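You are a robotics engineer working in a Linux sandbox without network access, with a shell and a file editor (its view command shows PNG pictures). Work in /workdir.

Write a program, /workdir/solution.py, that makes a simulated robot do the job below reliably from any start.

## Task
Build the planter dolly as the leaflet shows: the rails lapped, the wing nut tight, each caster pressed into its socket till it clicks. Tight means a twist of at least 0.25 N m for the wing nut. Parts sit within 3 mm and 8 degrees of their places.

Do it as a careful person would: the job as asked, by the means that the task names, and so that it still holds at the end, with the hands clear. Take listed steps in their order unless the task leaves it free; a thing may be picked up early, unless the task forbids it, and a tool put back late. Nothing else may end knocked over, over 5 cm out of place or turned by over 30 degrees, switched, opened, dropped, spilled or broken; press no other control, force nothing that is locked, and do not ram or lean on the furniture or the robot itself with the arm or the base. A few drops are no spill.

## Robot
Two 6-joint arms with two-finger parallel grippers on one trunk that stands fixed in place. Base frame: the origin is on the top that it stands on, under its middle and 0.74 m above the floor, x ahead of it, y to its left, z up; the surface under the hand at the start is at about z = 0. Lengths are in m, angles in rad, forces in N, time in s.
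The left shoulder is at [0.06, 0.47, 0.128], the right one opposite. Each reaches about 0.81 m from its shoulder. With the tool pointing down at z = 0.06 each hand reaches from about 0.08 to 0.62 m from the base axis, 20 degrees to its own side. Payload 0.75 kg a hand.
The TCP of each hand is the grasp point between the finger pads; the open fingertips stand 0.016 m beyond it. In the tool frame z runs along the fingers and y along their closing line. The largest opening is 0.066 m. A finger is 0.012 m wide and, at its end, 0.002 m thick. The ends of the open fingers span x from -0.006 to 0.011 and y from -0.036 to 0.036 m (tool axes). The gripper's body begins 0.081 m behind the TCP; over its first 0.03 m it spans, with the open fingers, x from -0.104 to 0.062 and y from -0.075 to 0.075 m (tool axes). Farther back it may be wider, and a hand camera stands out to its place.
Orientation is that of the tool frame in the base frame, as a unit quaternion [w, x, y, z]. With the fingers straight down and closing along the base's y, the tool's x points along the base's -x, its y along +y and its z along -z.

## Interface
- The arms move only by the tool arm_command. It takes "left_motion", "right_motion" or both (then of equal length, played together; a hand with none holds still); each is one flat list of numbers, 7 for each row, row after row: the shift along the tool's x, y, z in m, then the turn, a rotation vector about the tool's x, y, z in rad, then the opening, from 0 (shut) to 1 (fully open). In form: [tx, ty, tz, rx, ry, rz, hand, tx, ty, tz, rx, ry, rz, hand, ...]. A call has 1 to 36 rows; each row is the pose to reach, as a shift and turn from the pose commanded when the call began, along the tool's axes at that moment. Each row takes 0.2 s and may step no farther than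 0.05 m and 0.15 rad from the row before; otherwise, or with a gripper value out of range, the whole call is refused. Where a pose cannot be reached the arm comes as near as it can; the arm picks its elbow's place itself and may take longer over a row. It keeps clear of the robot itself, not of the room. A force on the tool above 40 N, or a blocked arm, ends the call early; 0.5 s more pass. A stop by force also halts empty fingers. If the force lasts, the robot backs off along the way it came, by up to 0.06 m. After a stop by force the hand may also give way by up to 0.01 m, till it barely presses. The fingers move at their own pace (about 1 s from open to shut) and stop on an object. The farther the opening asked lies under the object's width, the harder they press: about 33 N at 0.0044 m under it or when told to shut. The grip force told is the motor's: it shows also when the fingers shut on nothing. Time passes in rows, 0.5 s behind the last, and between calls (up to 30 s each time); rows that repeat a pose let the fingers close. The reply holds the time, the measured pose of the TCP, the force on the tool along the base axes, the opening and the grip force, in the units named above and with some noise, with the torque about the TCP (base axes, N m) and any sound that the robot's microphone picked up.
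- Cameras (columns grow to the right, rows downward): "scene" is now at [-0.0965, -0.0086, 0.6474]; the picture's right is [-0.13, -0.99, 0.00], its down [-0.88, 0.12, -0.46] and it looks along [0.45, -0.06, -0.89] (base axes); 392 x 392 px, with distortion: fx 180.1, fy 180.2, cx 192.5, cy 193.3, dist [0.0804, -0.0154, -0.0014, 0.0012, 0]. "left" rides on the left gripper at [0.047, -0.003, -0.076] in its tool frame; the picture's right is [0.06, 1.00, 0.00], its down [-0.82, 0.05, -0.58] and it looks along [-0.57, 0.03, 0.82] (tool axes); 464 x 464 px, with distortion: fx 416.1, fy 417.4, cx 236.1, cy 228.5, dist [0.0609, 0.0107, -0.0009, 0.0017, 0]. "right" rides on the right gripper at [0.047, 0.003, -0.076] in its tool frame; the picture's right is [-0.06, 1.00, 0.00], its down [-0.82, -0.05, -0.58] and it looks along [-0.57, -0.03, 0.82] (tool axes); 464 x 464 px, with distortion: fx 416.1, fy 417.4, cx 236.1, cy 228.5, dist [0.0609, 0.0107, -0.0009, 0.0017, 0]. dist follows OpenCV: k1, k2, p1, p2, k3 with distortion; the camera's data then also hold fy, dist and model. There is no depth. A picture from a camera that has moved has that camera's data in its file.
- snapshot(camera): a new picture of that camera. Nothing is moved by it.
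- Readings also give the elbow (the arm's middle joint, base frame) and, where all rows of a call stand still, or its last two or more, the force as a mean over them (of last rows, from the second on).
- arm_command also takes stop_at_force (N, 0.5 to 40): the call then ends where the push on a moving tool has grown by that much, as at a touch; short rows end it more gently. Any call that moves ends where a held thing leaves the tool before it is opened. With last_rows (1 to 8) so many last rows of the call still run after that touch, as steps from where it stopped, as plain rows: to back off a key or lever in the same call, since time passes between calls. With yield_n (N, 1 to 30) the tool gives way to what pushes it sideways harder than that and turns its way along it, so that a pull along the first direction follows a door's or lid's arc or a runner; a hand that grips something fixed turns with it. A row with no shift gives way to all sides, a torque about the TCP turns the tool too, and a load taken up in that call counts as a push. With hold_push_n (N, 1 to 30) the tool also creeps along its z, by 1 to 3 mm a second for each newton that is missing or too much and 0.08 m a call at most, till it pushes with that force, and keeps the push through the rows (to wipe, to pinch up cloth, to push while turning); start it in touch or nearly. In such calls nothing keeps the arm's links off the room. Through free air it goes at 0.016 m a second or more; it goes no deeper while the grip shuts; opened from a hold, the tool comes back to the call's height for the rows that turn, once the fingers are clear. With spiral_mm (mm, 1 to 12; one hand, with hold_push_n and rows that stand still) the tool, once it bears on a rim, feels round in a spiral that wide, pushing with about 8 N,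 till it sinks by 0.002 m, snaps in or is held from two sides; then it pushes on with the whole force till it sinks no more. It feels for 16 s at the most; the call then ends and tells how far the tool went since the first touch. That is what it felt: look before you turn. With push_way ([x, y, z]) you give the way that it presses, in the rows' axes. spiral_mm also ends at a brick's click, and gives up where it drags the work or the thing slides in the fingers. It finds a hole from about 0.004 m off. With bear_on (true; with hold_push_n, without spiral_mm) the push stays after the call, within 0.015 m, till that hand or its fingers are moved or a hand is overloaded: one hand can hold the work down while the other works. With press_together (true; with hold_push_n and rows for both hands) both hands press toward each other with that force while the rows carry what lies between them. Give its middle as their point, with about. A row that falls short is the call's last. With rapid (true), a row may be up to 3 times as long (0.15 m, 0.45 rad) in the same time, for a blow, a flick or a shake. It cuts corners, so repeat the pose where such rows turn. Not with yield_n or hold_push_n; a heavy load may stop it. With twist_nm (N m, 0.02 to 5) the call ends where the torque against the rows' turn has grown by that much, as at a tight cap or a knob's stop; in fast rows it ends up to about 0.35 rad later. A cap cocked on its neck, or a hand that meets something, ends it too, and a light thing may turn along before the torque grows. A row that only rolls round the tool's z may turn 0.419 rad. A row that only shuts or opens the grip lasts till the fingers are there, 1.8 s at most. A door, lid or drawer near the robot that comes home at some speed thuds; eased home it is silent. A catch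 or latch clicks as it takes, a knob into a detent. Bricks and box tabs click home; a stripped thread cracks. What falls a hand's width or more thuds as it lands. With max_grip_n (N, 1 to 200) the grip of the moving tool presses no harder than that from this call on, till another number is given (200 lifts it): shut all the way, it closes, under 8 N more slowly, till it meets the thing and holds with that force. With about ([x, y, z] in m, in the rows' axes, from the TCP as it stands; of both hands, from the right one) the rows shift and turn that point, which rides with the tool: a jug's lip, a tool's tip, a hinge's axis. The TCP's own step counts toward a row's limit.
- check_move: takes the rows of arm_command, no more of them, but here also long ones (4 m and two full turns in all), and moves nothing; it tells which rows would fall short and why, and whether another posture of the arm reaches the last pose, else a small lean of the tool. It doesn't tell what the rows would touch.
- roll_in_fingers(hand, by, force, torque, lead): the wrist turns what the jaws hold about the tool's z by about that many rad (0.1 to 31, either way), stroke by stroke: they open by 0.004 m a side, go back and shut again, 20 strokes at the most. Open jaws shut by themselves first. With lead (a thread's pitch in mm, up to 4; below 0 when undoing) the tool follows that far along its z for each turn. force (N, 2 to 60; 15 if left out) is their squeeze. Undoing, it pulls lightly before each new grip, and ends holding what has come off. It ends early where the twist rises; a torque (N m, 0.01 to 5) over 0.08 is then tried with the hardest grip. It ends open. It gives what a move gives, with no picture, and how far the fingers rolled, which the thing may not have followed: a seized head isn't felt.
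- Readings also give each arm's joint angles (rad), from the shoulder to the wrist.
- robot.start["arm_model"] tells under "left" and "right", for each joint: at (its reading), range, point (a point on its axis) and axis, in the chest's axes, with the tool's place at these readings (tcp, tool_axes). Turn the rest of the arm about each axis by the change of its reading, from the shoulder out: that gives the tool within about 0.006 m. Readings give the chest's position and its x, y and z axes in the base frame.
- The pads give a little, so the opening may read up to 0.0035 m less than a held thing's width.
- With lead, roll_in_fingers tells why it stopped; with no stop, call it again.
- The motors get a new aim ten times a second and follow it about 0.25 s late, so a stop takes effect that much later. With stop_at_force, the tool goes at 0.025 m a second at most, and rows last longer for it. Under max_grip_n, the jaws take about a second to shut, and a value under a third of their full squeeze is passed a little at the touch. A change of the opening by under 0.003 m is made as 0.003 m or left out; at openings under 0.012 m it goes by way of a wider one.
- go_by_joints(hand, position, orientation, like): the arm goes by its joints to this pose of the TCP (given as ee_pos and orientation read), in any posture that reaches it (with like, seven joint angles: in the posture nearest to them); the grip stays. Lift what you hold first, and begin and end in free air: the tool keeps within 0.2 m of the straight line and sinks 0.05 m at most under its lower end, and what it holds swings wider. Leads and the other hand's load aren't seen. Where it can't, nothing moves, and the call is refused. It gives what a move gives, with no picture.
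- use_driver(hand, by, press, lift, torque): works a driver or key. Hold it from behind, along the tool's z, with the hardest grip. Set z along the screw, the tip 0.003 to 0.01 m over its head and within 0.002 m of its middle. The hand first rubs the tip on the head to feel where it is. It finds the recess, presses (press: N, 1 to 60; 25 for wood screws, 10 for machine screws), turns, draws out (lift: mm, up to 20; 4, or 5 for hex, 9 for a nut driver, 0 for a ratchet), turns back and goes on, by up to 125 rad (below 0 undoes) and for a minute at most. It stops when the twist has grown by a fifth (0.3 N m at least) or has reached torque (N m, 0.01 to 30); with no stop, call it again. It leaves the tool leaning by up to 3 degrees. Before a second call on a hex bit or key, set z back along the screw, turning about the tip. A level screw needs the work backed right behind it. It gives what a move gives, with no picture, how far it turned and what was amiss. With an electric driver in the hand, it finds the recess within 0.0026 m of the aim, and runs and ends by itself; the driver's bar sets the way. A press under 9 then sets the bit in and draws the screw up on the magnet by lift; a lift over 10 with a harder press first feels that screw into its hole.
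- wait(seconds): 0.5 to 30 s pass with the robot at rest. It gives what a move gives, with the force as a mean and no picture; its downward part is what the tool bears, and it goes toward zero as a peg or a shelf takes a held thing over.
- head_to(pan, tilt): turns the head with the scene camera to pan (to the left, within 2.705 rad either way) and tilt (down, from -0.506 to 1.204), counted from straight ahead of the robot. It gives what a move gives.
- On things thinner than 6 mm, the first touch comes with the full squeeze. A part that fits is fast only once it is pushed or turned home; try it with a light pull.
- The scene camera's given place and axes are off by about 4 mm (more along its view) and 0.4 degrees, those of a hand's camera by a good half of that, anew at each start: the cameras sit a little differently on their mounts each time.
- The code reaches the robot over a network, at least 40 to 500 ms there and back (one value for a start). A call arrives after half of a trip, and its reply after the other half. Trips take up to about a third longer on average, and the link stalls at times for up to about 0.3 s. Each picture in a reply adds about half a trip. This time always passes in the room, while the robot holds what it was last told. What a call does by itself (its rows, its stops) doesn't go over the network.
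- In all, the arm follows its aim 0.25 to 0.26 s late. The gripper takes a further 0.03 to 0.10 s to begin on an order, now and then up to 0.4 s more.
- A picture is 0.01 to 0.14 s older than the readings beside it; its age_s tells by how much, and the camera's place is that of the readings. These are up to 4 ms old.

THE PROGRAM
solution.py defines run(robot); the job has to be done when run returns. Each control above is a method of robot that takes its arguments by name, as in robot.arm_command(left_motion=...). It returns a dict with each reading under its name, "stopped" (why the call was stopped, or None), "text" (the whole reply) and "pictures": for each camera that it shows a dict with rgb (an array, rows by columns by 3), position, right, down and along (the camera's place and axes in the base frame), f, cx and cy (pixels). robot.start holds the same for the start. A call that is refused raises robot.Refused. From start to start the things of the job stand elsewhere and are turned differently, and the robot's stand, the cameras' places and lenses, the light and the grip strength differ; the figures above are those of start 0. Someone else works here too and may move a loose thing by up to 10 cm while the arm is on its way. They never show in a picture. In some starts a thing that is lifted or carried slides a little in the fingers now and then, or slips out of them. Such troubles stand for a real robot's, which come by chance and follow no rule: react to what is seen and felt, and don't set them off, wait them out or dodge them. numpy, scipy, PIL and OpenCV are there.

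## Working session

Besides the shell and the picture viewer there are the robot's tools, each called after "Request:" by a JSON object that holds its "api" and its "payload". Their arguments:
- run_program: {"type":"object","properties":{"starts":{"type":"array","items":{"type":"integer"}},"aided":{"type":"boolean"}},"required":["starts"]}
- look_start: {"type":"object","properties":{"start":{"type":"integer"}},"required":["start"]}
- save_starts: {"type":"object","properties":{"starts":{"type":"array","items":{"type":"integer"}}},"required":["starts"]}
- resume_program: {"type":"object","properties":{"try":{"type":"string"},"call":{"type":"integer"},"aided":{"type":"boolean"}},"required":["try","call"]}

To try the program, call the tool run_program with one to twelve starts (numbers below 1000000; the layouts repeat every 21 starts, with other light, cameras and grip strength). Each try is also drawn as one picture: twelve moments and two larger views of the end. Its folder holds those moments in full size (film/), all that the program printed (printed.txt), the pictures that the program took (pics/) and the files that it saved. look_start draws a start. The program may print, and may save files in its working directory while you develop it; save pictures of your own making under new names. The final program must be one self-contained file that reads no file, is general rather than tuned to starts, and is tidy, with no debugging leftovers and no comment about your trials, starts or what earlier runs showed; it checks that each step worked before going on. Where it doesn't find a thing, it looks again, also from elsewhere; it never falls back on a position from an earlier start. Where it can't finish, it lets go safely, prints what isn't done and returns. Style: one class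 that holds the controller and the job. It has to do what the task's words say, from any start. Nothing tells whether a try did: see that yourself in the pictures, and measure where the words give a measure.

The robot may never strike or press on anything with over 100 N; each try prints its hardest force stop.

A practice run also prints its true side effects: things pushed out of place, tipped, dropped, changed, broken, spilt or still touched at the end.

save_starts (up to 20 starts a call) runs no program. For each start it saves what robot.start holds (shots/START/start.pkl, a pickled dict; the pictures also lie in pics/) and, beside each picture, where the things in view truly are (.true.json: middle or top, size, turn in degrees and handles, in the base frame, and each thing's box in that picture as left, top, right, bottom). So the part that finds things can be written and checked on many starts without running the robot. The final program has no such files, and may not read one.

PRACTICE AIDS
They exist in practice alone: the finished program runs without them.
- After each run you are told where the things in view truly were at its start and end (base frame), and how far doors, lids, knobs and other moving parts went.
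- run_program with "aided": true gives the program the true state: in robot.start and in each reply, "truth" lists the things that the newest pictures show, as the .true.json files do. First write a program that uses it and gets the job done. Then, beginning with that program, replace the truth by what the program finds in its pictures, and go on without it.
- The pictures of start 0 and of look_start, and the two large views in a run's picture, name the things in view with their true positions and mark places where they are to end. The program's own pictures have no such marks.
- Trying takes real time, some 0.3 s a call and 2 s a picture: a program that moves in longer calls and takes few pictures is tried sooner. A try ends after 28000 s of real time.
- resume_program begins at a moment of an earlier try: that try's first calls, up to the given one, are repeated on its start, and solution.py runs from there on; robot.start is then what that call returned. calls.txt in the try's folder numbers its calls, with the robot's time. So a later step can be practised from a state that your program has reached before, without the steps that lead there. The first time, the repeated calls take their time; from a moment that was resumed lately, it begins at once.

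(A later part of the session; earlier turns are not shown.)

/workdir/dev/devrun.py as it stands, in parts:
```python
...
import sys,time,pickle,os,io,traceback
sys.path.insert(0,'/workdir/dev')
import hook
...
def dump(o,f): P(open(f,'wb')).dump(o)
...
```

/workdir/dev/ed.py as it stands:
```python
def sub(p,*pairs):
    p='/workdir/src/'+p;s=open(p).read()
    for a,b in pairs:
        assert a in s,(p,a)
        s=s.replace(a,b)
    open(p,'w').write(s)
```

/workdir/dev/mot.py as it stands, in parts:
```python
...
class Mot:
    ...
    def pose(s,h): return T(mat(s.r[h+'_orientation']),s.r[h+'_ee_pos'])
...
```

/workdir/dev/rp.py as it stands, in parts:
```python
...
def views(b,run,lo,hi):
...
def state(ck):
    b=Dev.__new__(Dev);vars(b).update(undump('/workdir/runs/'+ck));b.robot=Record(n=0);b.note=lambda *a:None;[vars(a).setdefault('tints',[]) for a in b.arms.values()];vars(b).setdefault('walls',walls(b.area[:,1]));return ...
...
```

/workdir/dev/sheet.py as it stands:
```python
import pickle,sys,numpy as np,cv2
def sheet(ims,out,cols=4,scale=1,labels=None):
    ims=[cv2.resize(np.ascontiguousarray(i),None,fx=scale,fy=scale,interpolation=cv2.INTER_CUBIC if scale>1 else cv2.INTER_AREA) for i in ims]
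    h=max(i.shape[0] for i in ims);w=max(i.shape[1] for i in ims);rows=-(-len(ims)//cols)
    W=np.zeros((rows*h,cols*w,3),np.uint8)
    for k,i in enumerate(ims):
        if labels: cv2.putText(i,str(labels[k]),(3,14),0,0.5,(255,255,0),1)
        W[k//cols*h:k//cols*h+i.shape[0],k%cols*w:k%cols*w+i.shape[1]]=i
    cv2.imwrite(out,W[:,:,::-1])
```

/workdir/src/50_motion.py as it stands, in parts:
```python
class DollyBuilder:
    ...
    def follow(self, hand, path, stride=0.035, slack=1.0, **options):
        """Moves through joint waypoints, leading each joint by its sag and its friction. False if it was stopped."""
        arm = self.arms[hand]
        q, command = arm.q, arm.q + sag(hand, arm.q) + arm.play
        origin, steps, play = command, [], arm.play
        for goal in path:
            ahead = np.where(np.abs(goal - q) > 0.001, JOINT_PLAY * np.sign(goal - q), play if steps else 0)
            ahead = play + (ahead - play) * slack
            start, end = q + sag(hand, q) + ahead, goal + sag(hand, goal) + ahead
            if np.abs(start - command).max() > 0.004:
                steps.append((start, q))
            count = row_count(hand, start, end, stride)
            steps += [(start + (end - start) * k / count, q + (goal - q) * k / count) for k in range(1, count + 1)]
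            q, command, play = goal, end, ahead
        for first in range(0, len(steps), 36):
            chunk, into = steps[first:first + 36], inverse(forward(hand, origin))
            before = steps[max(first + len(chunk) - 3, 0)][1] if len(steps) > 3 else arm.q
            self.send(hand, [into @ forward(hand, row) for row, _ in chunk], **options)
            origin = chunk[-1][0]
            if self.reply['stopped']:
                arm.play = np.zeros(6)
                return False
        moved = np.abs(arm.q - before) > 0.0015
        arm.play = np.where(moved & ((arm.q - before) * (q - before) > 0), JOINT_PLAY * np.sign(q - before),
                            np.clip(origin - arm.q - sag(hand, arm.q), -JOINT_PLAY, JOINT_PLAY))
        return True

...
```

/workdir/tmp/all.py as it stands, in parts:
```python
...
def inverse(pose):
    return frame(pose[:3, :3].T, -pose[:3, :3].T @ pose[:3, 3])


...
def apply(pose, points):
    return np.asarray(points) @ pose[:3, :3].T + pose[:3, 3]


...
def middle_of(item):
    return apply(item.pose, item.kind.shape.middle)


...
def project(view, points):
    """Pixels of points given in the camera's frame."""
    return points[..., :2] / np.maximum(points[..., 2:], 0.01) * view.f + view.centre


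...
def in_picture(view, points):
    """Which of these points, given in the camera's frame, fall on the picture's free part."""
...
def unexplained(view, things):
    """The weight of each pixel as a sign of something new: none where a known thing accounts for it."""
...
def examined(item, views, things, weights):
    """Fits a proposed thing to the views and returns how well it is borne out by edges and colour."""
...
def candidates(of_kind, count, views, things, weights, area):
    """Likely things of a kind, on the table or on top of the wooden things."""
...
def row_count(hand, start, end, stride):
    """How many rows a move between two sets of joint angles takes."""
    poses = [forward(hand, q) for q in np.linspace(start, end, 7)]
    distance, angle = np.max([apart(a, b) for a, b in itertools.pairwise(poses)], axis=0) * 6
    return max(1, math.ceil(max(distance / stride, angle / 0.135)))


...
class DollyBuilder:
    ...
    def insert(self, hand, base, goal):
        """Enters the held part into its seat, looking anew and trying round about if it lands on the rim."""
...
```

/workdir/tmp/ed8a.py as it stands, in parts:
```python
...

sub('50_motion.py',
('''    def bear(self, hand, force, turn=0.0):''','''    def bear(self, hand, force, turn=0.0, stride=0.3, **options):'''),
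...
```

Request:
{"api": "run_program", "payload": {"starts": [11,12,16,17,18,10], "aided": true}}

```text
start 11: the program ran to its end; ended at 1209 s after 693 calls; force stops 1, the hardest at 45 N; side effects: none; picture: runs/045_start11/film.png
truly, at the start (base frame, m): bolt rail middle [0.335, 0.186, 0.02], turned -168.0 degrees; cross rail middle [0.267, 0.616, 0.013], turned -17.0 degrees; caster socket middle [0.497, 0.311, 0.016], turned -54.0 degrees; caster socket middle [0.456, 0.461, 0.016], turned 144.0 degrees; caster socket middle [0.363, 0.373, 0.016], turned -120.0 degrees; caster socket middle [0.289, 0.097, 0.016], turned -151.0 degrees; wing nut middle [0.113, 0.208, 0.009], turned 85.0 degrees; stem caster middle [0.114, 0.028, 0.013], turned -12.0 degrees; stem caster middle [0.508, -0.203, 0.013], turned 146.0 degrees; stem caster middle [0.429, 0.037, 0.013], turned 10.0 degrees; stem caster middle [0.103, -0.23, 0.013], turned 59.0 degrees; caster block middle [0.32, -0.155, 0.018], turned -90.0 degrees; caster block middle [0.215, -0.115, 0.018], turned -90.0 degrees; socket block middle [0.28, 0.425, 0.013], turned -90.0 degrees; leaflet middle [0.682, 0.118, 0.133], turned -89.0 degrees
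truly, at the end (base frame, m): bolt rail middle [0.299, 0.205, 0.02], turned -130.0 degrees; cross rail middle [0.299, 0.205, 0.013], turned -39.0 degrees; caster socket middle [0.201, 0.283, 0.023], turned 139.0 degrees; caster socket middle [0.219, 0.108, 0.023], turned -145.0 degrees; wing nut middle [0.299, 0.205, 0.038], turned 95.0 degrees; stem caster middle [0.389, 0.298, 0.054], turned -13.0 degrees; stem caster middle [0.386, 0.126, 0.054], turned -178.0 degrees; stem caster middle [0.213, 0.118, 0.054], turned 122.0 degrees; stem caster middle [0.103, -0.23, 0.013], turned 59.0 degrees; leaflet middle [0.682, 0.118, 0.133], turned -89.0 degrees; caster block middle [0.32, -0.155, 0.018], turned -90.0 degrees; caster block middle [0.215, -0.115, 0.018], turned -90.0 degrees; socket block middle [0.28, 0.425, 0.013], turned -90.0 degrees
Setback: row 1 steps farther than a row can; nothing moved
Setback: row 1 steps farther than a row can; nothing moved
Setback: row 1 steps farther than a row can; nothing moved
Setback: row 1 steps farther than a row can; nothing moved
Setback: row 1 steps farther than a row can; nothing moved
Setback: row 1 steps farther than a row can; nothing moved
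Setback: row 1 steps farther than a row can; nothing moved
Setback: row 1 steps farther than a row can; nothing moved
Not fitted: 2 x caster
#693 END t=1209 cpu=92

start 12: the program ran to its end; ended at 1436 s after 682 calls; force stops 0; side effects: none; picture: runs/045_start12/film.png
truly, at the start (base frame, m): bolt rail middle [0.419, 0.108, 0.02], turned 33.0 degrees; cross rail middle [0.083, 0.224, 0.013], turned -109.0 degrees; caster socket middle [0.377, 0.276, 0.016], turned -17.0 degrees; caster socket middle [0.354, 0.422, 0.016], turned -70.0 degrees; caster socket middle [0.397, 0.373, 0.016], turned 10.0 degrees; caster socket middle [0.455, 0.539, 0.016], turned -80.0 degrees; wing nut middle [0.244, 0.005, 0.009], turned -51.0 degrees; stem caster middle [0.098, -0.083, 0.013], turned 180.0 degrees; stem caster middle [0.112, 0.015, 0.013], turned -72.0 degrees; stem caster middle [0.287, -0.292, 0.013], turned 17.0 degrees; stem caster middle [0.425, -0.113, 0.013], turned 135.0 degrees; caster block middle [0.32, -0.155, 0.018], turned -90.0 degrees; caster block middle [0.215, -0.115, 0.018], turned -90.0 degrees; socket block middle [0.28, 0.425, 0.013], turned -90.0 degrees; leaflet middle [0.699, 0.125, 0.133], turned -90.0 degrees
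truly, at the end (base frame, m): bolt rail middle [0.281, 0.121, 0.02], turned 96.0 degrees; cross rail middle [0.282, 0.121, 0.013], turned -174.0 degrees; caster socket middle [0.269, 0.246, 0.023], turned -28.0 degrees; caster socket middle [0.407, 0.134, 0.023], turned -43.0 degrees; wing nut middle [0.281, 0.121, 0.038], turned 34.0 degrees; stem caster middle [0.293, 0.008, 0.054], turned 96.0 degrees; stem caster middle [0.258, 0.245, 0.054], turned -174.0 degrees; stem caster middle [0.396, 0.133, 0.054], turned -174.0 degrees; stem caster middle [0.148, 0.104, 0.054], turned -159.0 degrees; socket block middle [0.28, 0.425, 0.013], turned -90.0 degrees
The dolly is built.
#682 END t=1436 cpu=96

start 16: the program ran to its end; ended at 1230 s after 678 calls; force stops 0; side effects: none; picture: runs/045_start16/film.png
truly, at the start (base frame, m): bolt rail middle [0.475, -0.037, 0.02], turned 118.0 degrees; cross rail middle [0.204, 0.255, 0.013], turned -88.0 degrees; caster socket middle [0.379, 0.343, 0.016], turned 4.0 degrees; caster socket middle [0.346, 0.18, 0.016], turned -49.0 degrees; caster socket middle [0.265, 0.116, 0.016], turned -91.0 degrees; caster socket middle [0.434, 0.208, 0.016], turned 167.0 degrees; wing nut middle [0.116, 0.124, 0.009], turned -42.0 degrees; stem caster middle [0.317, -0.006, 0.013], turned 91.0 degrees; stem caster middle [0.134, -0.091, 0.013], turned -90.0 degrees; stem caster middle [0.216, -0.379, 0.013], turned -172.0 degrees; stem caster middle [0.494, -0.236, 0.013], turned -46.0 degrees; caster block middle [0.32, -0.255, 0.018], turned -90.0 degrees; caster block middle [0.215, -0.215, 0.018], turned -90.0 degrees; socket block middle [0.28, 0.325, 0.013], turned -90.0 degrees; leaflet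 middle [0.69, -0.048, 0.133], turned -87.0 degrees
truly, at the end (base frame, m): bolt rail middle [0.295, 0.034, 0.02], turned 24.0 degrees; cross rail middle [0.295, 0.034, 0.013], turned -65.0 degrees; caster socket middle [0.41, 0.084, 0.023], turned 171.0 degrees; wing nut middle [0.295, 0.034, 0.038], turned -83.0 degrees; stem caster middle [0.237, 0.157, 0.054], turned 115.0 degrees; stem caster middle [0.346, -0.069, 0.054], turned 99.0 degrees; stem caster middle [0.398, 0.083, 0.054], turned -173.0 degrees; stem caster middle [0.174, -0.025, 0.054], turned -126.0 degrees; socket block middle [0.28, 0.325, 0.013], turned -90.0 degrees; caster block middle [0.32, -0.255, 0.018], turned -90.0 degrees; caster block middle [0.215, -0.215, 0.018], turned -90.0 degrees
The dolly is built.
#678 END t=1230 cpu=106

start 17: the program ran to its end; ended at 1138 s after 705 calls; force stops 0; side effects: none; picture: runs/045_start17/film.png
truly, at the start (base frame, m): bolt rail middle [0.278, 0.049, 0.02], turned 89.0 degrees; cross rail middle [0.207, 0.289, 0.013], turned -90.0 degrees; caster socket middle [0.138, 0.229, 0.016], turned -11.0 degrees; caster socket middle [0.357, 0.518, 0.016], turned 114.0 degrees; caster socket middle [0.347, 0.01, 0.016], turned -116.0 degrees; caster socket middle [0.413, 0.376, 0.016], turned -19.0 degrees; wing nut middle [0.416, 0.15, 0.009], turned 10.0 degrees; stem caster middle [0.429, -0.115, 0.013], turned -92.0 degrees; stem caster middle [0.135, -0.317, 0.013], turned 72.0 degrees; stem caster middle [0.466, -0.008, 0.013], turned 111.0 degrees; stem caster middle [0.164, -0.039, 0.013], turned -164.0 degrees; caster block middle [0.32, -0.255, 0.018], turned -90.0 degrees; socket block middle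 [0.28, 0.325, 0.013], turned -90.0 degrees; caster block middle [0.154, -0.216, 0.018], turned -66.0 degrees; leaflet middle [0.659, -0.027, 0.133], turned -100.0 degrees
truly, at the end (base frame, m): bolt rail middle [0.237, 0.035, 0.02], turned 44.0 degrees; cross rail middle [0.237, 0.035, 0.013], turned -44.0 degrees; caster socket middle [0.326, 0.122, 0.023], turned -128.0 degrees; wing nut middle [0.237, 0.035, 0.038], turned 82.0 degrees; stem caster middle [0.145, -0.063, 0.054], turned -104.0 degrees; stem caster middle [0.329, -0.042, 0.054], turned 75.0 degrees; stem caster middle [0.323, 0.133, 0.054], turned 104.0 degrees; stem caster middle [0.14, 0.115, 0.054], turned -134.0 degrees; socket block middle [0.28, 0.325, 0.013], turned -90.0 degrees; caster block middle [0.32, -0.255, 0.018], turned -90.0 degrees; caster block middle [0.154, -0.216, 0.018], turned -66.0 degrees
The dolly is built.
#705 END t=1138 cpu=104

start 18: the program ran to its end; ended at 2552 s after 1219 calls; force stops 1, the hardest at 44 N; side effects: none; picture: runs/045_start18/film.png
truly, at the start (base frame, m): bolt rail middle [0.375, -0.012, 0.02], turned 45.0 degrees; cross rail middle [0.2, 0.195, 0.013], turned -90.0 degrees; caster socket middle [0.317, 0.368, 0.016], turned -95.0 degrees; caster socket middle [0.128, 0.047, 0.016], turned -87.0 degrees; caster socket middle [0.231, 0.406, 0.016], turned 133.0 degrees; caster socket middle [0.105, 0.259, 0.016], turned 58.0 degrees; wing nut middle [0.11, -0.293, 0.009], turned -25.0 degrees; stem caster middle [0.162, -0.062, 0.013], turned 85.0 degrees; stem caster middle [0.174, -0.173, 0.013], turned -94.0 degrees; stem caster middle [0.475, -0.209, 0.013], turned 123.0 degrees; stem caster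 middle [0.35, -0.183, 0.013], turned 90.0 degrees; socket block middle [0.28, 0.225, 0.013], turned -90.0 degrees; caster block middle [0.215, -0.315, 0.018], turned -90.0 degrees; caster block middle [0.32, -0.355, 0.018], turned -90.0 degrees; leaflet middle [0.683, -0.114, 0.133], turned -89.0 degrees
truly, at the end (base frame, m): bolt rail middle [0.291, -0.011, 0.02], turned 55.0 degrees; cross rail middle [0.291, -0.011, 0.013], turned -36.0 degrees; caster socket middle [0.317, 0.368, 0.016], turned -95.0 degrees; caster socket middle [0.128, 0.047, 0.016], turned -87.0 degrees; caster socket middle [0.231, 0.406, 0.016], turned 133.0 degrees; caster socket middle [0.105, 0.259, 0.016], turned 58.0 degrees; wing nut middle [0.124, -0.166, 0.012], turned -88.0 degrees; stem caster middle [0.162, -0.062, 0.013], turned 85.0 degrees; stem caster middle [0.174, -0.173, 0.013], turned -95.0 degrees; stem caster middle [0.475, -0.209, 0.013], turned 123.0 degrees; stem caster middle [0.35, -0.183, 0.013], turned 90.0 degrees; caster block middle [0.32, -0.355, 0.018], turned -90.0 degrees; caster block middle [0.215, -0.315, 0.018], turned -90.0 degrees; socket block middle [0.28, 0.225, 0.013], turned -90.0 degrees
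Setback: the fingers do not get round the cross rail
Setback: the wing nut slipped out of the fingers
Setback: a wing nut is missing
Setback: a wing nut is missing
Setback: a wing nut is missing
Setback: a wing nut is missing
Setback: a wing nut is missing
Setback: a wing nut is missing
Setback: a wing nut is missing
Not fitted: 1 x wing nut, 4 x socket, 4 x caster
#1219 END t=2552 cpu=379

start 10: the program ran to its end; ended at 1386 s after 737 calls; force stops 0; side effects: none; picture: runs/045_start10/film.png
truly, at the start (base frame, m): bolt rail middle [0.381, 0.036, 0.02], turned -19.0 degrees; cross rail middle [0.41, 0.311, 0.013], turned 77.0 degrees; caster socket middle [0.088, 0.212, 0.016], turned -178.0 degrees; caster socket middle [0.183, 0.104, 0.016], turned -18.0 degrees; caster socket middle [0.16, 0.222, 0.016], turned 106.0 degrees; caster socket middle [0.217, 0.375, 0.016], turned 59.0 degrees; wing nut middle [0.194, 0.319, 0.009], turned -150.0 degrees; stem caster middle [0.289, -0.11, 0.013], turned -166.0 degrees; stem caster middle [0.111, 0.031, 0.013], turned 159.0 degrees; stem caster middle [0.428, -0.109, 0.013], turned -149.0 degrees; stem caster middle [0.522, -0.279, 0.013], turned 128.0 degrees; caster block middle [0.32, -0.255, 0.018], turned -90.0 degrees; caster block middle [0.215, -0.215, 0.018], turned -90.0 degrees; socket block middle [0.28, 0.325, 0.013], turned -90.0 degrees; leaflet middle [0.705, -0.024, 0.133], turned -90.0 degrees
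truly, at the end (base frame, m): bolt rail middle [0.31, 0.049, 0.02], turned 11.0 degrees; cross rail middle [0.31, 0.049, 0.013], turned 102.0 degrees; caster socket middle [0.433, 0.072, 0.023], turned -81.0 degrees; caster socket middle [0.187, 0.025, 0.023], turned 30.0 degrees; wing nut middle [0.31, 0.049, 0.038], turned -163.0 degrees; stem caster middle [0.328, -0.08, 0.054], turned -139.0 degrees; stem caster middle [0.291, 0.163, 0.054], turned -50.0 degrees; stem caster middle [0.428, 0.082, 0.054], turned 115.0 degrees; stem caster middle [0.522, -0.279, 0.013], turned 128.0 degrees; socket block middle [0.28, 0.325, 0.013], turned -90.0 degrees; caster block middle [0.32, -0.255, 0.018], turned -90.0 degrees; caster block middle [0.215, -0.215, 0.018], turned -90.0 degrees
Setback: row 1 steps farther than a row can; nothing moved
Setback: row 1 steps farther than a row can; nothing moved
Setback: row 1 steps farther than a row can; nothing moved
Setback: row 1 steps farther than a row can; nothing moved
Setback: row 1 steps farther than a row can; nothing moved
Setback: row 1 steps farther than a row can; nothing moved
Setback: row 1 steps farther than a row can; nothing moved
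Setback: row 1 steps farther than a row can; nothing moved
Not fitted: 2 x caster
#737 END t=1386 cpu=131
```

```bash
cd /workdir; for s in 11 10; do echo == $s; tail -32 runs/045_start$s/detail.txt | cut -c1-220; grep -n "stopped in" runs/045_start$s/replies.txt | grep -v twist | cut -c1-200 | tail -3; done; tail -50 runs/045_start10/replies.txt | grep -v "chest\|head\|elbow"; cat tmp/b12.txt | tail -11
```

```text
== 11
#638 feed [ -0.29   0.43 -21.61] [ 0.9 -0.5  1.6] 0
#639 feed [  0.1    1.19 -21.94] [ 0.6 -1.5  3.9] 2.671
#640 feed [ -0.     1.25 -22.09] [-0.2 -1.1  4.6] 5.520
#641 feed [  0.22   1.63 -22.18] [ 0.5 -0.9  6.6] 8.434
#642 feed [  0.71   1.99 -22.52] [-1.2 -3.9  7.9] 11.094
#643 insert caster 0 0 22.516 0.108
#645 CK  t=1159
#649 sighted caster score 0.44/0.41 seen 262 0.994 [[1.2 1.8 2. ] mm [ 0.  -0.5 -0.8] deg]
#651 settle [-0.33 -0.75  1.47]
#652 settle [-1.44  1.28 -2.24]
#653 settle [-1.1   0.43 -1.12]
#654 feed [ 0.77 -1.26 17.91] [-6.1  6.4 -0.1] 5.030
#655 feed [ 0.88 -1.5  14.2 ] [-3.5  2.7  0.1] 0
#656 feed [-0.43  0.08 11.87] [ 0.4 -0.1  3.2] 0
#657 feed [-0.71  0.22  8.37] [-5.   5.3 -0.4] 0
#658 feed [ 0.01 -0.66  5.87] [-5.2  4.4 -0.1] 0
#659 feed [-0.34 -0.22  2.16] [ 1.9 -2.3  2.4] 0
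#660 feed [ 1.16 -1.66  1.95] [-3.4  2.6  3.6] 2.792
#661 feed [ 0.75 -1.35  1.74] [ 1.6 -3.   8.7] 5.530
#663 press 10 [-2.71 -0.26  1.22] [ 1.7 -2.5 13.8] False False
#664 press 13 [-3.23 -0.78  1.04] [ 0.3 -0.4 17.8] False False
#665 press 16 [-3.44 -0.68  0.84] [ 1.9 -2.  22.8] False False
#666 press 19 [-3.66 -0.76  0.67] [ 5.5 -5.4 29.7] False False
#667 press 22 [-2.   -0.55 -0.04] [ 6.8 -7.  33.3] True False
#671 survey [('lea', [692, 116, 132]), ('cro', [304, 211, 13]), ('bol', [304, 211, 20]), ('soc', [285, 424, 14]), ('cas', [326, -157, 18]), ('cas', [220, -117, 18]), ('soc', [210, 293, 23]), ('soc', [219, 118, 23]), ('so
#674 survey [('lea', [692, 116, 132]), ('cro', [304, 211, 13]), ('bol', [304, 211, 20]), ('soc', [285, 424, 14]), ('cas', [326, -157, 18]), ('cas', [220, -117, 18]), ('soc', [210, 293, 23]), ('soc', [219, 118, 23]), ('so
#677 survey [('lea', [692, 116, 132]), ('cro', [304, 211, 13]), ('bol', [304, 211, 20]), ('soc', [285, 424, 14]), ('cas', [326, -157, 18]), ('cas', [220, -117, 18]), ('soc', [210, 293, 23]), ('soc', [219, 118, 23]), ('so
#680 survey [('lea', [692, 116, 132]), ('cro', [304, 211, 13]), ('bol', [304, 211, 20]), ('soc', [285, 424, 14]), ('cas', [326, -157, 18]), ('cas', [220, -117, 18]), ('soc', [210, 293, 23]), ('soc', [219, 118, 23]), ('so
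#683 survey [('lea', [692, 116, 132]), ('cro', [304, 211, 13]), ('bol', [304, 211, 20]), ('soc', [285, 424, 14]), ('cas', [326, -157, 18]), ('cas', [220, -117, 18]), ('soc', [210, 293, 23]), ('soc', [219, 118, 23]), ('so
#686 survey [('lea', [692, 116, 132]), ('cro', [304, 211, 13]), ('bol', [304, 211, 20]), ('soc', [285, 424, 14]), ('cas', [326, -157, 18]), ('cas', [220, -117, 18]), ('soc', [210, 293, 23]), ('soc', [219, 118, 23]), ('so
#689 survey [('lea', [692, 116, 132]), ('cro', [304, 211, 13]), ('bol', [304, 211, 20]), ('soc', [285, 424, 14]), ('cas', [326, -157, 18]), ('cas', [220, -117, 18]), ('soc', [210, 293, 23]), ('soc', [219, 118, 23]), ('so
#693 END t=1209 cpu=92
5364:stopped in row 5 (left hand): the torque grew by the amount asked; the commanded pose is now the measured one
13334:stopped in row 1 (left hand): the force on the tool passed its limit at 45 N (the readings are from after the stop); the commanded pose is now the measured one
== 10
#682 feed [ -1.04   0.93 -14.31] [0.  1.1 1.3] 0
#683 feed [ -1.05   0.82 -18.82] [-0.6 -2.   1.3] 0
#684 feed [ -0.4    1.42 -20.43] [0.4 1.4 1.7] 1.397
#685 feed [ -0.14   2.02 -21.74] [-1.9  1.3  3.7] 3.083
#686 feed [  0.35   2.57 -21.91] [-1.5  0.1  6.5] 5.911
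#687 feed [  0.88   3.13 -22.25] [-0.9  2.   8.7] 8.575
#688 insert caster 0 0 22.249 0.141
#690 CK  t=1332
#694 sighted caster score 0.47/0.45 seen 288 0.994 [[0.5 1.9 2. ] mm [ 0.4 -0.4  0.3] deg]
#696 settle [-0.12  0.06  2.22]
#697 settle [-0.12  0.06  2.12]
#698 settle [-0.02 -0.04  2.02]
#699 feed [ 0.92  0.24 16.14] [-4.3  6.7  0.5] 0
#700 feed [-1.49  0.02 11.78] [-3.2  5.9  0. ] 0
#701 feed [0.16 1.02 8.96] [-9.1  9.7 -2.4] 0
#702 feed [ 0.04 -0.88  7.14] [-5.7  5.6  0.2] 1.178
#703 feed [ 0.39 -0.34  1.81] [-4.7  4.4 -0.5] 0
#704 feed [ 0.47 -0.2   0.8 ] [ 5.4 -6.   9.1] 1.802
#705 feed [ 0.47 -0.1   0.8 ] [-5.1  4.9  3.8] 3.605
#706 feed [ 0.47 -0.1   0.8 ] [-1.1  0.9  7.7] 5.409
#708 press 10 [-0.67  2.22  0.06] [-5.3  5.3 12. ] False False
#709 press 13 [-1.04  3.13 -0.36] [-7.2  6.6 15.3] False False
#710 press 16 [-1.05  3.24 -0.36] [ 0.7 -0.5 21.8] False False
#711 press 19 [-0.84  2.94 -0.86] [ 6.3 -7.4 27. ] True False
#715 survey [('lea', [710, -30, 133]), ('bol', [288, 48, 20]), ('cas', [216, -214, 18]), ('cro', [288, 48, 13]), ('soc', [281, 326, 13]), ('cas', [321, -254, 18]), ('soc', [411, 71, 23]), ('soc', [166, 24, 23]), ('soc', 
#718 survey [('lea', [710, -30, 133]), ('bol', [288, 48, 20]), ('cas', [216, -214, 18]), ('cro', [288, 48, 13]), ('soc', [281, 326, 13]), ('cas', [321, -254, 18]), ('soc', [411, 71, 23]), ('soc', [166, 24, 23]), ('soc', 
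#721 survey [('lea', [710, -30, 133]), ('bol', [288, 48, 20]), ('cas', [216, -214, 18]), ('cro', [288, 48, 13]), ('soc', [281, 326, 13]), ('cas', [321, -254, 18]), ('soc', [411, 71, 23]), ('soc', [166, 24, 23]), ('soc', 
#724 survey [('lea', [710, -30, 133]), ('bol', [288, 48, 20]), ('cas', [216, -214, 18]), ('cro', [288, 48, 13]), ('soc', [281, 326, 13]), ('cas', [321, -254, 18]), ('soc', [411, 71, 23]), ('soc', [166, 24, 23]), ('soc', 
#727 survey [('lea', [710, -30, 133]), ('bol', [288, 48, 20]), ('cas', [216, -214, 18]), ('cro', [288, 48, 13]), ('soc', [281, 326, 13]), ('cas', [321, -254, 18]), ('soc', [411, 71, 23]), ('soc', [166, 24, 23]), ('soc', 
#730 survey [('lea', [710, -30, 133]), ('bol', [288, 48, 20]), ('cas', [216, -214, 18]), ('cro', [288, 48, 13]), ('soc', [281, 326, 13]), ('cas', [321, -254, 18]), ('soc', [411, 71, 23]), ('soc', [166, 24, 23]), ('soc', 
#733 survey [('lea', [710, -30, 133]), ('bol', [288, 48, 20]), ('cas', [216, -214, 18]), ('cro', [288, 48, 13]), ('soc', [281, 326, 13]), ('cas', [321, -254, 18]), ('soc', [411, 71, 23]), ('soc', [166, 24, 23]), ('soc', 
#737 END t=1386 cpu=131
right_joint angles: [-0.375, -0.319, 0.0, 1.855, 0.026, 1.6, 0.225]
left joints allow a turn about the tool's z of: [5.236, -0.698]
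#736 arm_command [20] {}
time_s: 1384.1
left_ee_pos: [0.3116, 0.5609, 0.2377]
left_orientation: [0.007, -0.289, 0.957, -0.026]
left_contact_force: [6.3, 2.1, 2.8]
left_moment: [0.1, -0.07, 0.01]
left_width: 0.0656
left_grip_force: 0.1
left_joint angles: [-0.386, -0.309, 0.0, 1.862, 0.054, 1.58, 0.201]
right_ee_pos: [0.3066, -0.562, 0.2429]
right_orientation: [0.005, 0.296, 0.955, 0.012]
right_contact_force: [0.9, -0.9, 0.8]
right_moment: [-0.02, -0.01, 0.02]
right_width: 0.0586
right_grip_force: 0.1
right_joint angles: [-0.375, -0.321, 0.0, 1.855, 0.026, 1.6, 0.225]
left joints allow a turn about the tool's z of: [3.142, -2.793]
#737 arm_command [2] {}
time_s: 1385.5
left_ee_pos: [0.3108, 0.5609, 0.2373]
left_orientation: [0.007, -0.29, 0.957, -0.026]
left_contact_force: [6.8, 1.8, 2.1]
left_moment: [0.09, -0.1, 0.04]
left_width: 0.0656
left_grip_force: 0.2
left_joint angles: [-0.387, -0.311, 0.0, 1.864, 0.054, 1.58, 0.199]
right_ee_pos: [0.312, -0.5617, 0.2357]
right_orientation: [-0.011, 0.297, 0.955, 0.006]
right_contact_force: [-6.1, 1.5, -5.2]
right_moment: [-0.03, -0.18, 0.0]
right_width: 0.0586
right_grip_force: 0.0
right_joint angles: [-0.358, -0.284, 0.0, 1.848, 0.01, 1.602, 0.244]
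right joints allow a turn about the tool's z of: [2.793, -3.142]
9 28 casR(0)v casR(0)v bolL(1)v croL(0). winL(1)v winL(1)v winL(0). socL(0). socL(0). socL(0). socL(0). casR(1). casR(0)v casL(2). casR(1). casR(0)v casR(1). 
10 30 bolL(0)v croL(0). winL(0)v winL(1)v winL(0). socL(0). socL(0). socL(0). socL(0). casR(1)v casR(1). casL(2). casR(0)v casR(2). casR(0)v casR(1). 
11 22 bolL(0)v croL(0). winL(1)v winL(0). socL(0). socL(0). socL(0). socL(0). casR(2). casL(1)v casL(1). casR(0)v casR(1). casR(0)v casL(1). 
12 28 bolL(0)v croL(0). winL(1)v winL(1)v winL(0). socL(0). socL(0). socL(0). socL(0). casL(1)v casL(1). casR(0)v casR(1). casL(1)v casL(1). casR(1). 
13 29 croL(0). winR(0)v winR(1)v winR(0). socL(0). socL(0). socL(0)v socR(0). socL(0)v socR(0). casR(0)v casR(1). casL(2). casR(0)v casR(1). casR(0)v casR(1). 
14 64 socR(0)v socR(0)v bolR(1)v croL(0). winL(1)v winL(0). socR(0). socR(0). socL(0). socL(0). casR(3). casR(1). casR(1). casR(2). 
15 68 winL(0)v bolR(0)v croL(0). winL(1)v winL(0). socL(0). socL(0). socR(0). socL(1)v socR(0). casR(1). casR(3). casR(0)v casL(1). casR(3). 
16 33 socL(0)v casL(0)v bolL(1)v croL(0). winL(0)v winL(1)v winL(0). socL(0). socL(0). socL(0). socL(0)v socR(0). casR(0)v casR(1). casR(0)v casR(1). casL(1). casR(1). 
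17 33 casR(0)v bolL(0)v croL(0). winL(0)v winL(1)v winL(0). socL(0). socL(0). socL(0). socL(0). casL(3)v casL(1). casR(1). casR(3)v casR(1). casR(2). 
18 23 bolR(0)v croL(0). winR(0)v winR(1)v winR(0). socL(0). socL(0). socL(0). socL(0)v socR(0). casR(3). casR(1). casR(1). casR(0)v casR(1). 
19 30 casR(0)v bolR(0)v casL(0)v croL(0). winR(2)v winR(0). socR(0). socL(0). socL(0). socL(0)v socR(1). casL(1). casR(2). casR(1). casR(1)v casR(1). 
```

```bash
cd /workdir; sed -n '710,722p' runs/045_start10/calls.txt; awk '/^#71[2-9] /,/^#720/' runs/045_start10/replies.txt | grep "^#\|joint angles\|ee_pos" | head -40; ls runs/045_start10/ck* | tail -3; grep -n "CK" runs/045_start10/detail.txt | tail -3
```

```text
710 1365.1 s arm_command
711 1366.2 s arm_command
712 1367.8 s arm_command
713 1369.5 s arm_command
714 1371.1 s arm_command
715 1372.8 s arm_command
716 1374.4 s arm_command
717 1376.2 s arm_command
718 1377.6 s arm_command
719 1379.1 s arm_command
720 1384.1 s arm_command
721 1385.5 s arm_command
#713 arm_command [1] {}
left_ee_pos: [0.3983, 0.0906, 0.1149]
left_joint angles: [0.82, 0.628, 0.0, 1.016, 0.056, 1.574, 2.283]
right_ee_pos: [0.3071, -0.5621, 0.2421]
right_joint angles: [-0.375, -0.318, 0.0, 1.855, 0.026, 1.6, 0.225]
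#716 arm_command [1] {}
left_ee_pos: [0.3957, 0.0893, 0.1151]
left_joint angles: [0.824, 0.627, 0.0, 1.018, 0.063, 1.58, 2.279]
right_ee_pos: [0.3071, -0.5621, 0.2422]
right_joint angles: [-0.375, -0.319, 0.0, 1.855, 0.026, 1.6, 0.225]
#719 arm_command [1] {}
left_ee_pos: [0.3934, 0.0889, 0.1159]
left_joint angles: [0.827, 0.627, 0.0, 1.016, 0.063, 1.585, 2.283]
right_ee_pos: [0.3069, -0.5621, 0.2422]
right_joint angles: [-0.375, -0.319, 0.0, 1.855, 0.026, 1.6, 0.225]
#722 arm_command [1] {}
left_ee_pos: [0.3924, 0.0881, 0.116]
left_joint angles: [0.829, 0.627, 0.0, 1.016, 0.065, 1.585, 2.283]
right_ee_pos: [0.3069, -0.5621, 0.2423]
right_joint angles: [-0.375, -0.319, 0.0, 1.855, 0.026, 1.6, 0.225]
#725 arm_command [1] {}
left_ee_pos: [0.3922, 0.0875, 0.1167]
left_joint angles: [0.829, 0.625, 0.0, 1.016, 0.066, 1.585, 2.281]
right_ee_pos: [0.3068, -0.5621, 0.2424]
right_joint angles: [-0.375, -0.319, 0.0, 1.855, 0.026, 1.6, 0.225]
#728 arm_command [1] {}
left_ee_pos: [0.3922, 0.0874, 0.1166]
left_joint angles: [0.831, 0.625, 0.0, 1.018, 0.063, 1.583, 2.283]
right_ee_pos: [0.3068, -0.562, 0.2424]
right_joint angles: [-0.375, -0.319, 0.0, 1.855, 0.026, 1.6, 0.225]
#731 arm_command [1] {}
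left_ee_pos: [0.3925, 0.0874, 0.1166]
left_joint angles: [0.833, 0.625, 0.0, 1.018, 0.061, 1.581, 2.283]
right_ee_pos: [0.3068, -0.562, 0.2425]
right_joint angles: [-0.375, -0.319, 0.0, 1.855, 0.026, 1.6, 0.225]
#734 arm_command [1] {}
left_ee_pos: [0.3927, 0.0874, 0.1165]
left_joint angles: [0.833, 0.625, 0.0, 1.018, 0.059, 1.58, 2.283]
right_ee_pos: [0.3067, -0.562, 0.2426]
right_joint angles: [-0.375, -0.319, 0.0, 1.855, 0.026, 1.6, 0.225]
runs/045_start10/ck624.pkl
runs/045_start10/ck639.pkl
runs/045_start10/ck690.pkl
316:#624 CK  t=1224
327:#639 CK  t=1247
359:#690 CK  t=1332
```

```bash
cd /workdir; cat > /tmp/e.py <<'E'
import sys;sys.path.insert(0,'/workdir/dev')
from ed import sub
sub('50_motion.py',("""                steps.append((start, q))
""","""                steps += [(row, q) for row in np.linspace(command, start, row_count(hand, command, start, 0.03) + 1)[1:]]
"""))
E
python3 /tmp/e.py; grep -v " feed \| stroke " runs/045_start18/detail.txt | cut -c1-400 | head -70; grep -n "stopped in" runs/045_start18/replies.txt | cut -c1-200
```

```text
#71 survey [('lea', [693, -107, 132]), ('cro', [205, 197, 13]), ('bol', [381, -10, 20]), ('cas', [327, -353, 18]), ('soc', [285, 227, 13]), ('cas', [222, -314, 18]), ('soc', [134, 48, 16]), ('soc', [321, 370, 16]), ('soc', [235, 408, 16]), ('soc', [109, 260, 16]), ('cas', [180, -172, 13]), ('cas', [169, -61, 13]), ('cas', [357, -181, 13]), ('cas', [482, -206, 14]), ('win', [118, -293, 9])]
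#71 CK  t=130
#74 sighted bolt rail score 0.75/0.59 seen 332 0.966 [[-0.1 -0.4  0.6] mm [ 0.  -0.  -0.1] deg]
#77 settle [-0.49 -0.57 -0.4 ]
#78 shut right [[0.8 0.  2. ] mm [ 0.   0.8 -0.1] deg] 44.700
#81 held bolt rail score 0.66/0.50 seen 261 [[-0.2 -0.2 -0. ] mm [-0.1 -0.5 -0.1] deg]
#84 settle [-0.59 -0.25 -0.28]
#84 down right [[-0.5  0.3 -0.3] mm [-0.2  0.1  0.2] deg]
#86 CK  t=182
#90 sighted cross rail score 0.82/0.76 seen 227 0.995 [[ 0.1 -0.  -0.1] mm [ 0.  -0.  -0.1] deg]
#93 settle [ 0.37 -0.56  5.87]
#94 settle [ 0.38 -0.66  5.87]
#95 settle [ 0.69 -1.03  5.87]
#96 settle [ 0.69 -1.03  5.87]
#166 survey [('lea', [694, -106, 132]), ('cas', [327, -353, 17]), ('soc', [285, 227, 13]), ('bol', [299, -10, 20]), ('cro', [192, 246, 14]), ('cas', [222, -314, 17]), ('soc', [134, 48, 16]), ('soc', [321, 370, 16]), ('soc', [235, 408, 16]), ('soc', [109, 260, 16]), ('cas', [180, -172, 13]), ('cas', [168, -61, 13]), ('cas', [357, -180, 14]), ('cas', [482, -205, 14]), ('win', [117, -292, 9])]
#166 CK  t=326
#170 sighted cross rail score 0.83/0.78 seen 220 0.998 [[-0.1 -0.  -0.4] mm [ 0.  -0.  -0.1] deg]
#172 settle [ 0.3   0.28 -0.28]
#174 settle [-0.38  1.41 -0.89]
#175 settle [-0.31  1.2  -1.39]
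#176 settle [ 0.48 -0.57  2.02]
#177 settle [ 0.11 -0.04 -1.3 ]
#178 shut left [[-0.2  0.4  1.5] mm [ 0.3  0.6 -0.1] deg] 44.700
#181 held cross rail score 0.77/0.72 seen 222 [[-0.4  0.   1.2] mm [ 0.3 -0.1  0. ] deg]
#181 sighted bolt rail score 0.72/0.66 seen 144 0.906 [[-0.8 -0.1  0.1] mm [-0.   0.  -0.1] deg]
#185 settle [ 0.21  0.49 -1.82]
#186 settle [ 0.61  0.4  -1.52]
#187 settle [ 0.51  0.6  -2.22]
#188 settle [-0.18  0.51 -1.12]
#199 insert cross rail 0 0 13.551 0.147
#202 held cross rail score 0.76/0.71 seen 223 [[-0.4  0.   0.7] mm [ 0.7 -0.9 -0. ] deg]
#202 sighted bolt rail score 0.70/0.67 seen 158 0.898 [[-1.1  1.8  0. ] mm [-0.   0.  -0.1] deg]
#206 settle [-0.52  0.35 -1.73]
#207 settle [-0.51  0.59 -3.02]
#208 settle [-0.21 -0.82 -1.23]
#209 settle [-0.41 -0.31 -0.92]
#220 insert cross rail 0 0 18.664 0.044
#222 CK  t=425
#225 sighted lapped rails score 0.71/0.68 seen 305 0.988 [[-0.8 -0.3 -0.6] mm [ 0.6  0.5 -0.2] deg]
#227 settle [-0.06 -0.02 -1.31]
#237 press 7 [-0.23  0.31  0.81] [-5.3  7.9 10.4] False False
#238 CK  t=443
#242 sighted wing nut score 0.61/0.54 seen 126 0.934 [[-0.  -0.5 -0.5] mm [ 0.  -0.  -0.3] deg]
#245 settle [ 0.1  -1.24 -1.21]
#246 settle [-0.91  0.02  0.02]
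#247 settle [ 0.11  0.12 -0.09]
#248 shut right [[-0.3 -0.4  0. ] mm [-0.2  0.3  0.4] deg] 39.800
#389 survey [('bol', [297, -9, 20]), ('cro', [297, -9, 13]), ('lea', [693, -108, 133]), ('cas', [327, -353, 17]), ('cas', [222, -314, 18]), ('soc', [285, 227, 13]), ('soc', [109, 261, 16]), ('soc', [235, 408, 16]), ('soc', [321, 370, 16]), ('soc', [134, 48, 16]), ('cas', [169, -61, 13]), ('cas', [180, -172, 13]), ('cas', [357, -180, 13]), ('cas', [482, -206, 13])]
#389 CK  t=747
#527 survey [('bol', [297, -8, 20]), ('cro', [297, -9, 13]), ('lea', [692, -110, 134]), ('cas', [327, -353, 17]), ('cas', [222, -314, 18]), ('soc', [285, 227, 14]), ('soc', [109, 260, 17]), ('soc', [321, 370, 16]), ('soc', [134, 48, 16]), ('soc', [235, 408, 16]), ('cas', [180, -172, 13]), ('cas', [168, -61, 13]), ('cas', [357, -180, 13]), ('cas', [482, -206, 13])]
#527 CK  t=1042
#665 survey [('bol', [297, -8, 20]), ('cro', [297, -9, 13]), ('lea', [692, -111, 135]), ('cas', [327, -353, 17]), ('cas', [222, -313, 17]), ('soc', [285, 227, 14]), ('soc', [134, 48, 16]), ('soc', [109, 260, 16]), ('soc', [235, 408, 16]), ('soc', [321, 370, 16]), ('cas', [180, -172, 13]), ('cas', [168, -61, 12]), ('cas', [356, -180, 13]), ('cas', [482, -206, 14])]
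#665 CK  t=1338
#803 survey [('bol', [297, -8, 20]), ('cro', [297, -9, 13]), ('lea', [691, -111, 136]), ('soc', [285, 227, 14]), ('cas', [222, -314, 17]), ('cas', [327, -353, 18]), ('soc', [109, 261, 17]), ('soc', [134, 48, 16]), ('soc', [235, 408, 16]), ('soc', [321, 370, 16]), ('cas', [168, -61, 13]), ('cas', [180, -171, 13]), ('cas', [357, -181, 13]), ('cas', [482, -206, 14])]
#803 CK  t=1634
#941 survey [('bol', [297, -8, 20]), ('cro', [297, -9, 13]), ('lea', [691, -110, 136]), ('cas', [222, -314, 18]), ('cas', [327, -353, 17]), ('soc', [285, 227, 14]), ('soc', [109, 260, 16]), ('soc', [134, 48, 17]), ('soc', [235, 408, 16]), ('soc', [321, 370, 16]), ('cas', [169, -61, 13]), ('cas', [180, -172, 13]), ('cas', [356, -180, 13]), ('cas', [482, -206, 13])]
#941 CK  t=1931
#1079 survey [('bol', [297, -8, 20]), ('cro', [297, -9, 13]), ('lea', [691, -110, 136]), ('cas', [327, -353, 17]), ('cas', [222, -313, 18]), ('soc', [285, 227, 13]), ('soc', [321, 370, 15]), ('soc', [134, 48, 17]), ('soc', [235, 408, 16]), ('soc', [109, 260, 17]), ('cas', [168, -61, 12]), ('cas', [180, -171, 13]), ('cas', [357, -180, 13]), ('cas', [482, -206, 13])]
#1079 CK  t=2228
#1217 survey [('bol', [297, -8, 20]), ('cro', [297, -9, 13]), ('lea', [691, -110, 136]), ('cas', [327, -353, 17]), ('cas', [222, -314, 18]), ('soc', [285, 227, 14]), ('soc', [235, 408, 16]), ('soc', [134, 48, 17]), ('soc', [321, 370, 15]), ('soc', [109, 261, 16]), ('cas', [180, -171, 13]), ('cas', [168, -61, 13]), ('cas', [357, -180, 13]), ('cas', [482, -205, 13])]
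#1217 CK  t=2525
#1219 END t=2552 cpu=379
1571:stopped in row 1 (left hand): the force on the tool passed its limit at 44 N (the readings are from after the stop); the commanded pose is now the measured one
4528:stopped in row 10 (right hand): the held thing left the tool; the commanded pose is now the measured one
```

View /workdir/runs/045_start18/film.png

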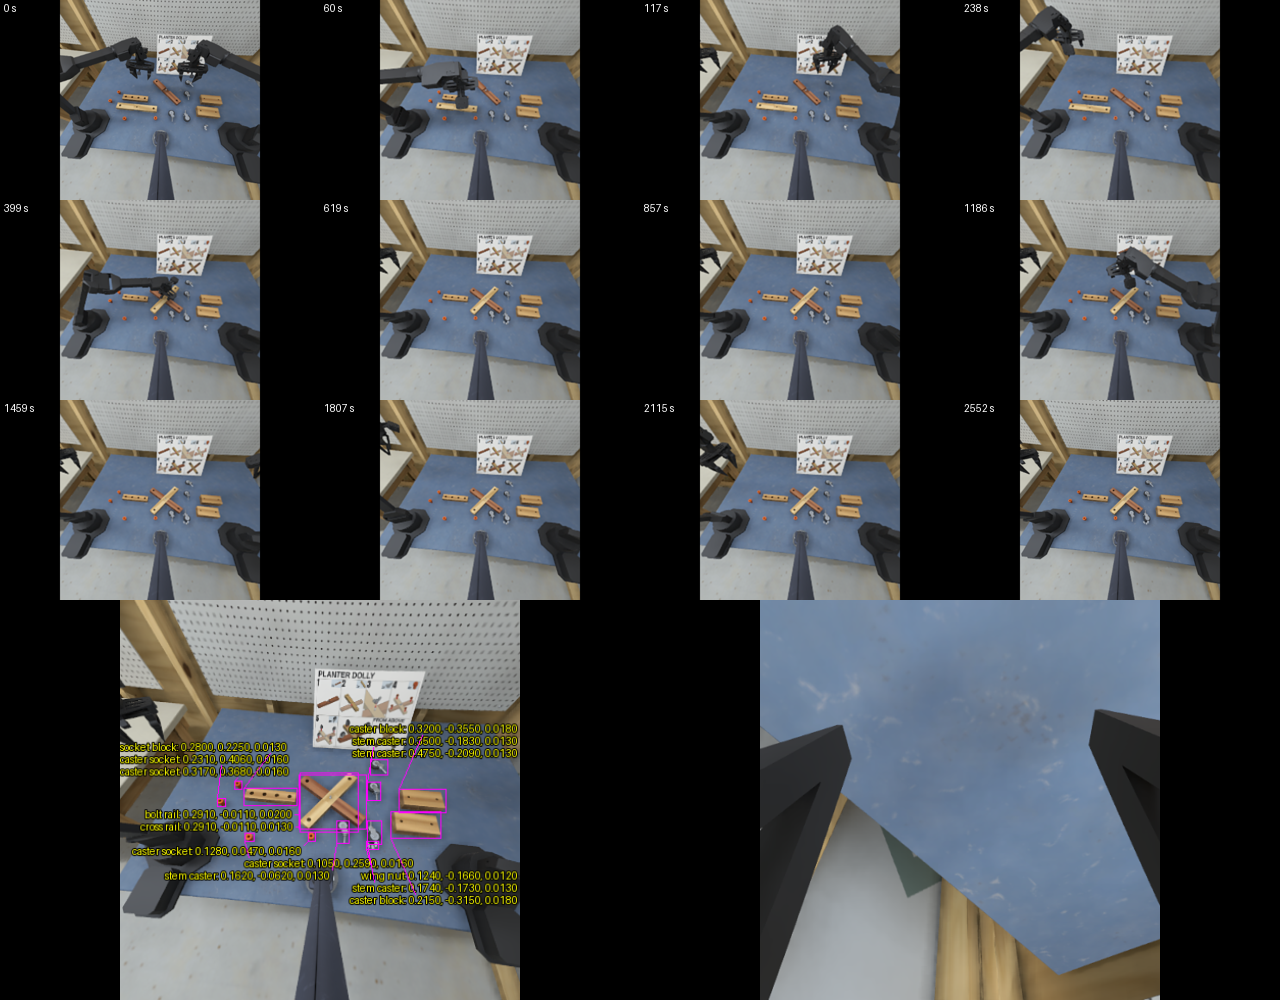

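```bash
cd /workdir; cat > dev/h4.py <<'E'
from rp import *
run='045_start18';b=state(run+'/ck389.pkl');V=views(b,run,250,389);print(len(V))
pickle.dump(V,open('/workdir/tmp/V18.pkl','wb'))
p=np.array([.130,-.165,.012]);ims=[]
for v in V:
    c=apply(inverse(v.pose),p[None])
    if in_picture(v,c)[0]:
        x,y=project(v,c)[0].astype(int);im=np.pad(v.rgb,((50,50),(50,50),(0,0)))[y:y+100,x:x+100];ims.append(cv2.resize(im,None,fx=3,fy=3,interpolation=cv2.INTER_CUBIC)[:,:,::-1])
sheet(ims[:12],'/workdir/tmp/a.png',4,1)
things=b.things+b.robot_parts
for VV in (V[:22],V):
  w=[unexplained(v,things) for v in VV]
  for it in candidates(NUT,6,VV,things,w,b.area):
    m0=middle_of(it);m=examined(it,VV,things,w);print(m0*1000,middle_of(it)*1000,it.pose[:3,2],'%.2f'%m)
E
cd dev; python3 h4.py
```

```text
44
[ 126.5  -166.     11.45] [ 127.57 -166.61   11.45] [-0.  0.  1.] 0.11
[ 126.5  -166.     11.45] [ 125.48 -166.91   11.48] [-0.  0.  1.] 0.10
[ 162.5  -508.     11.45] [ 162.69 -507.36   11.4 ] [ 0. -0.  1.] 0.13
```

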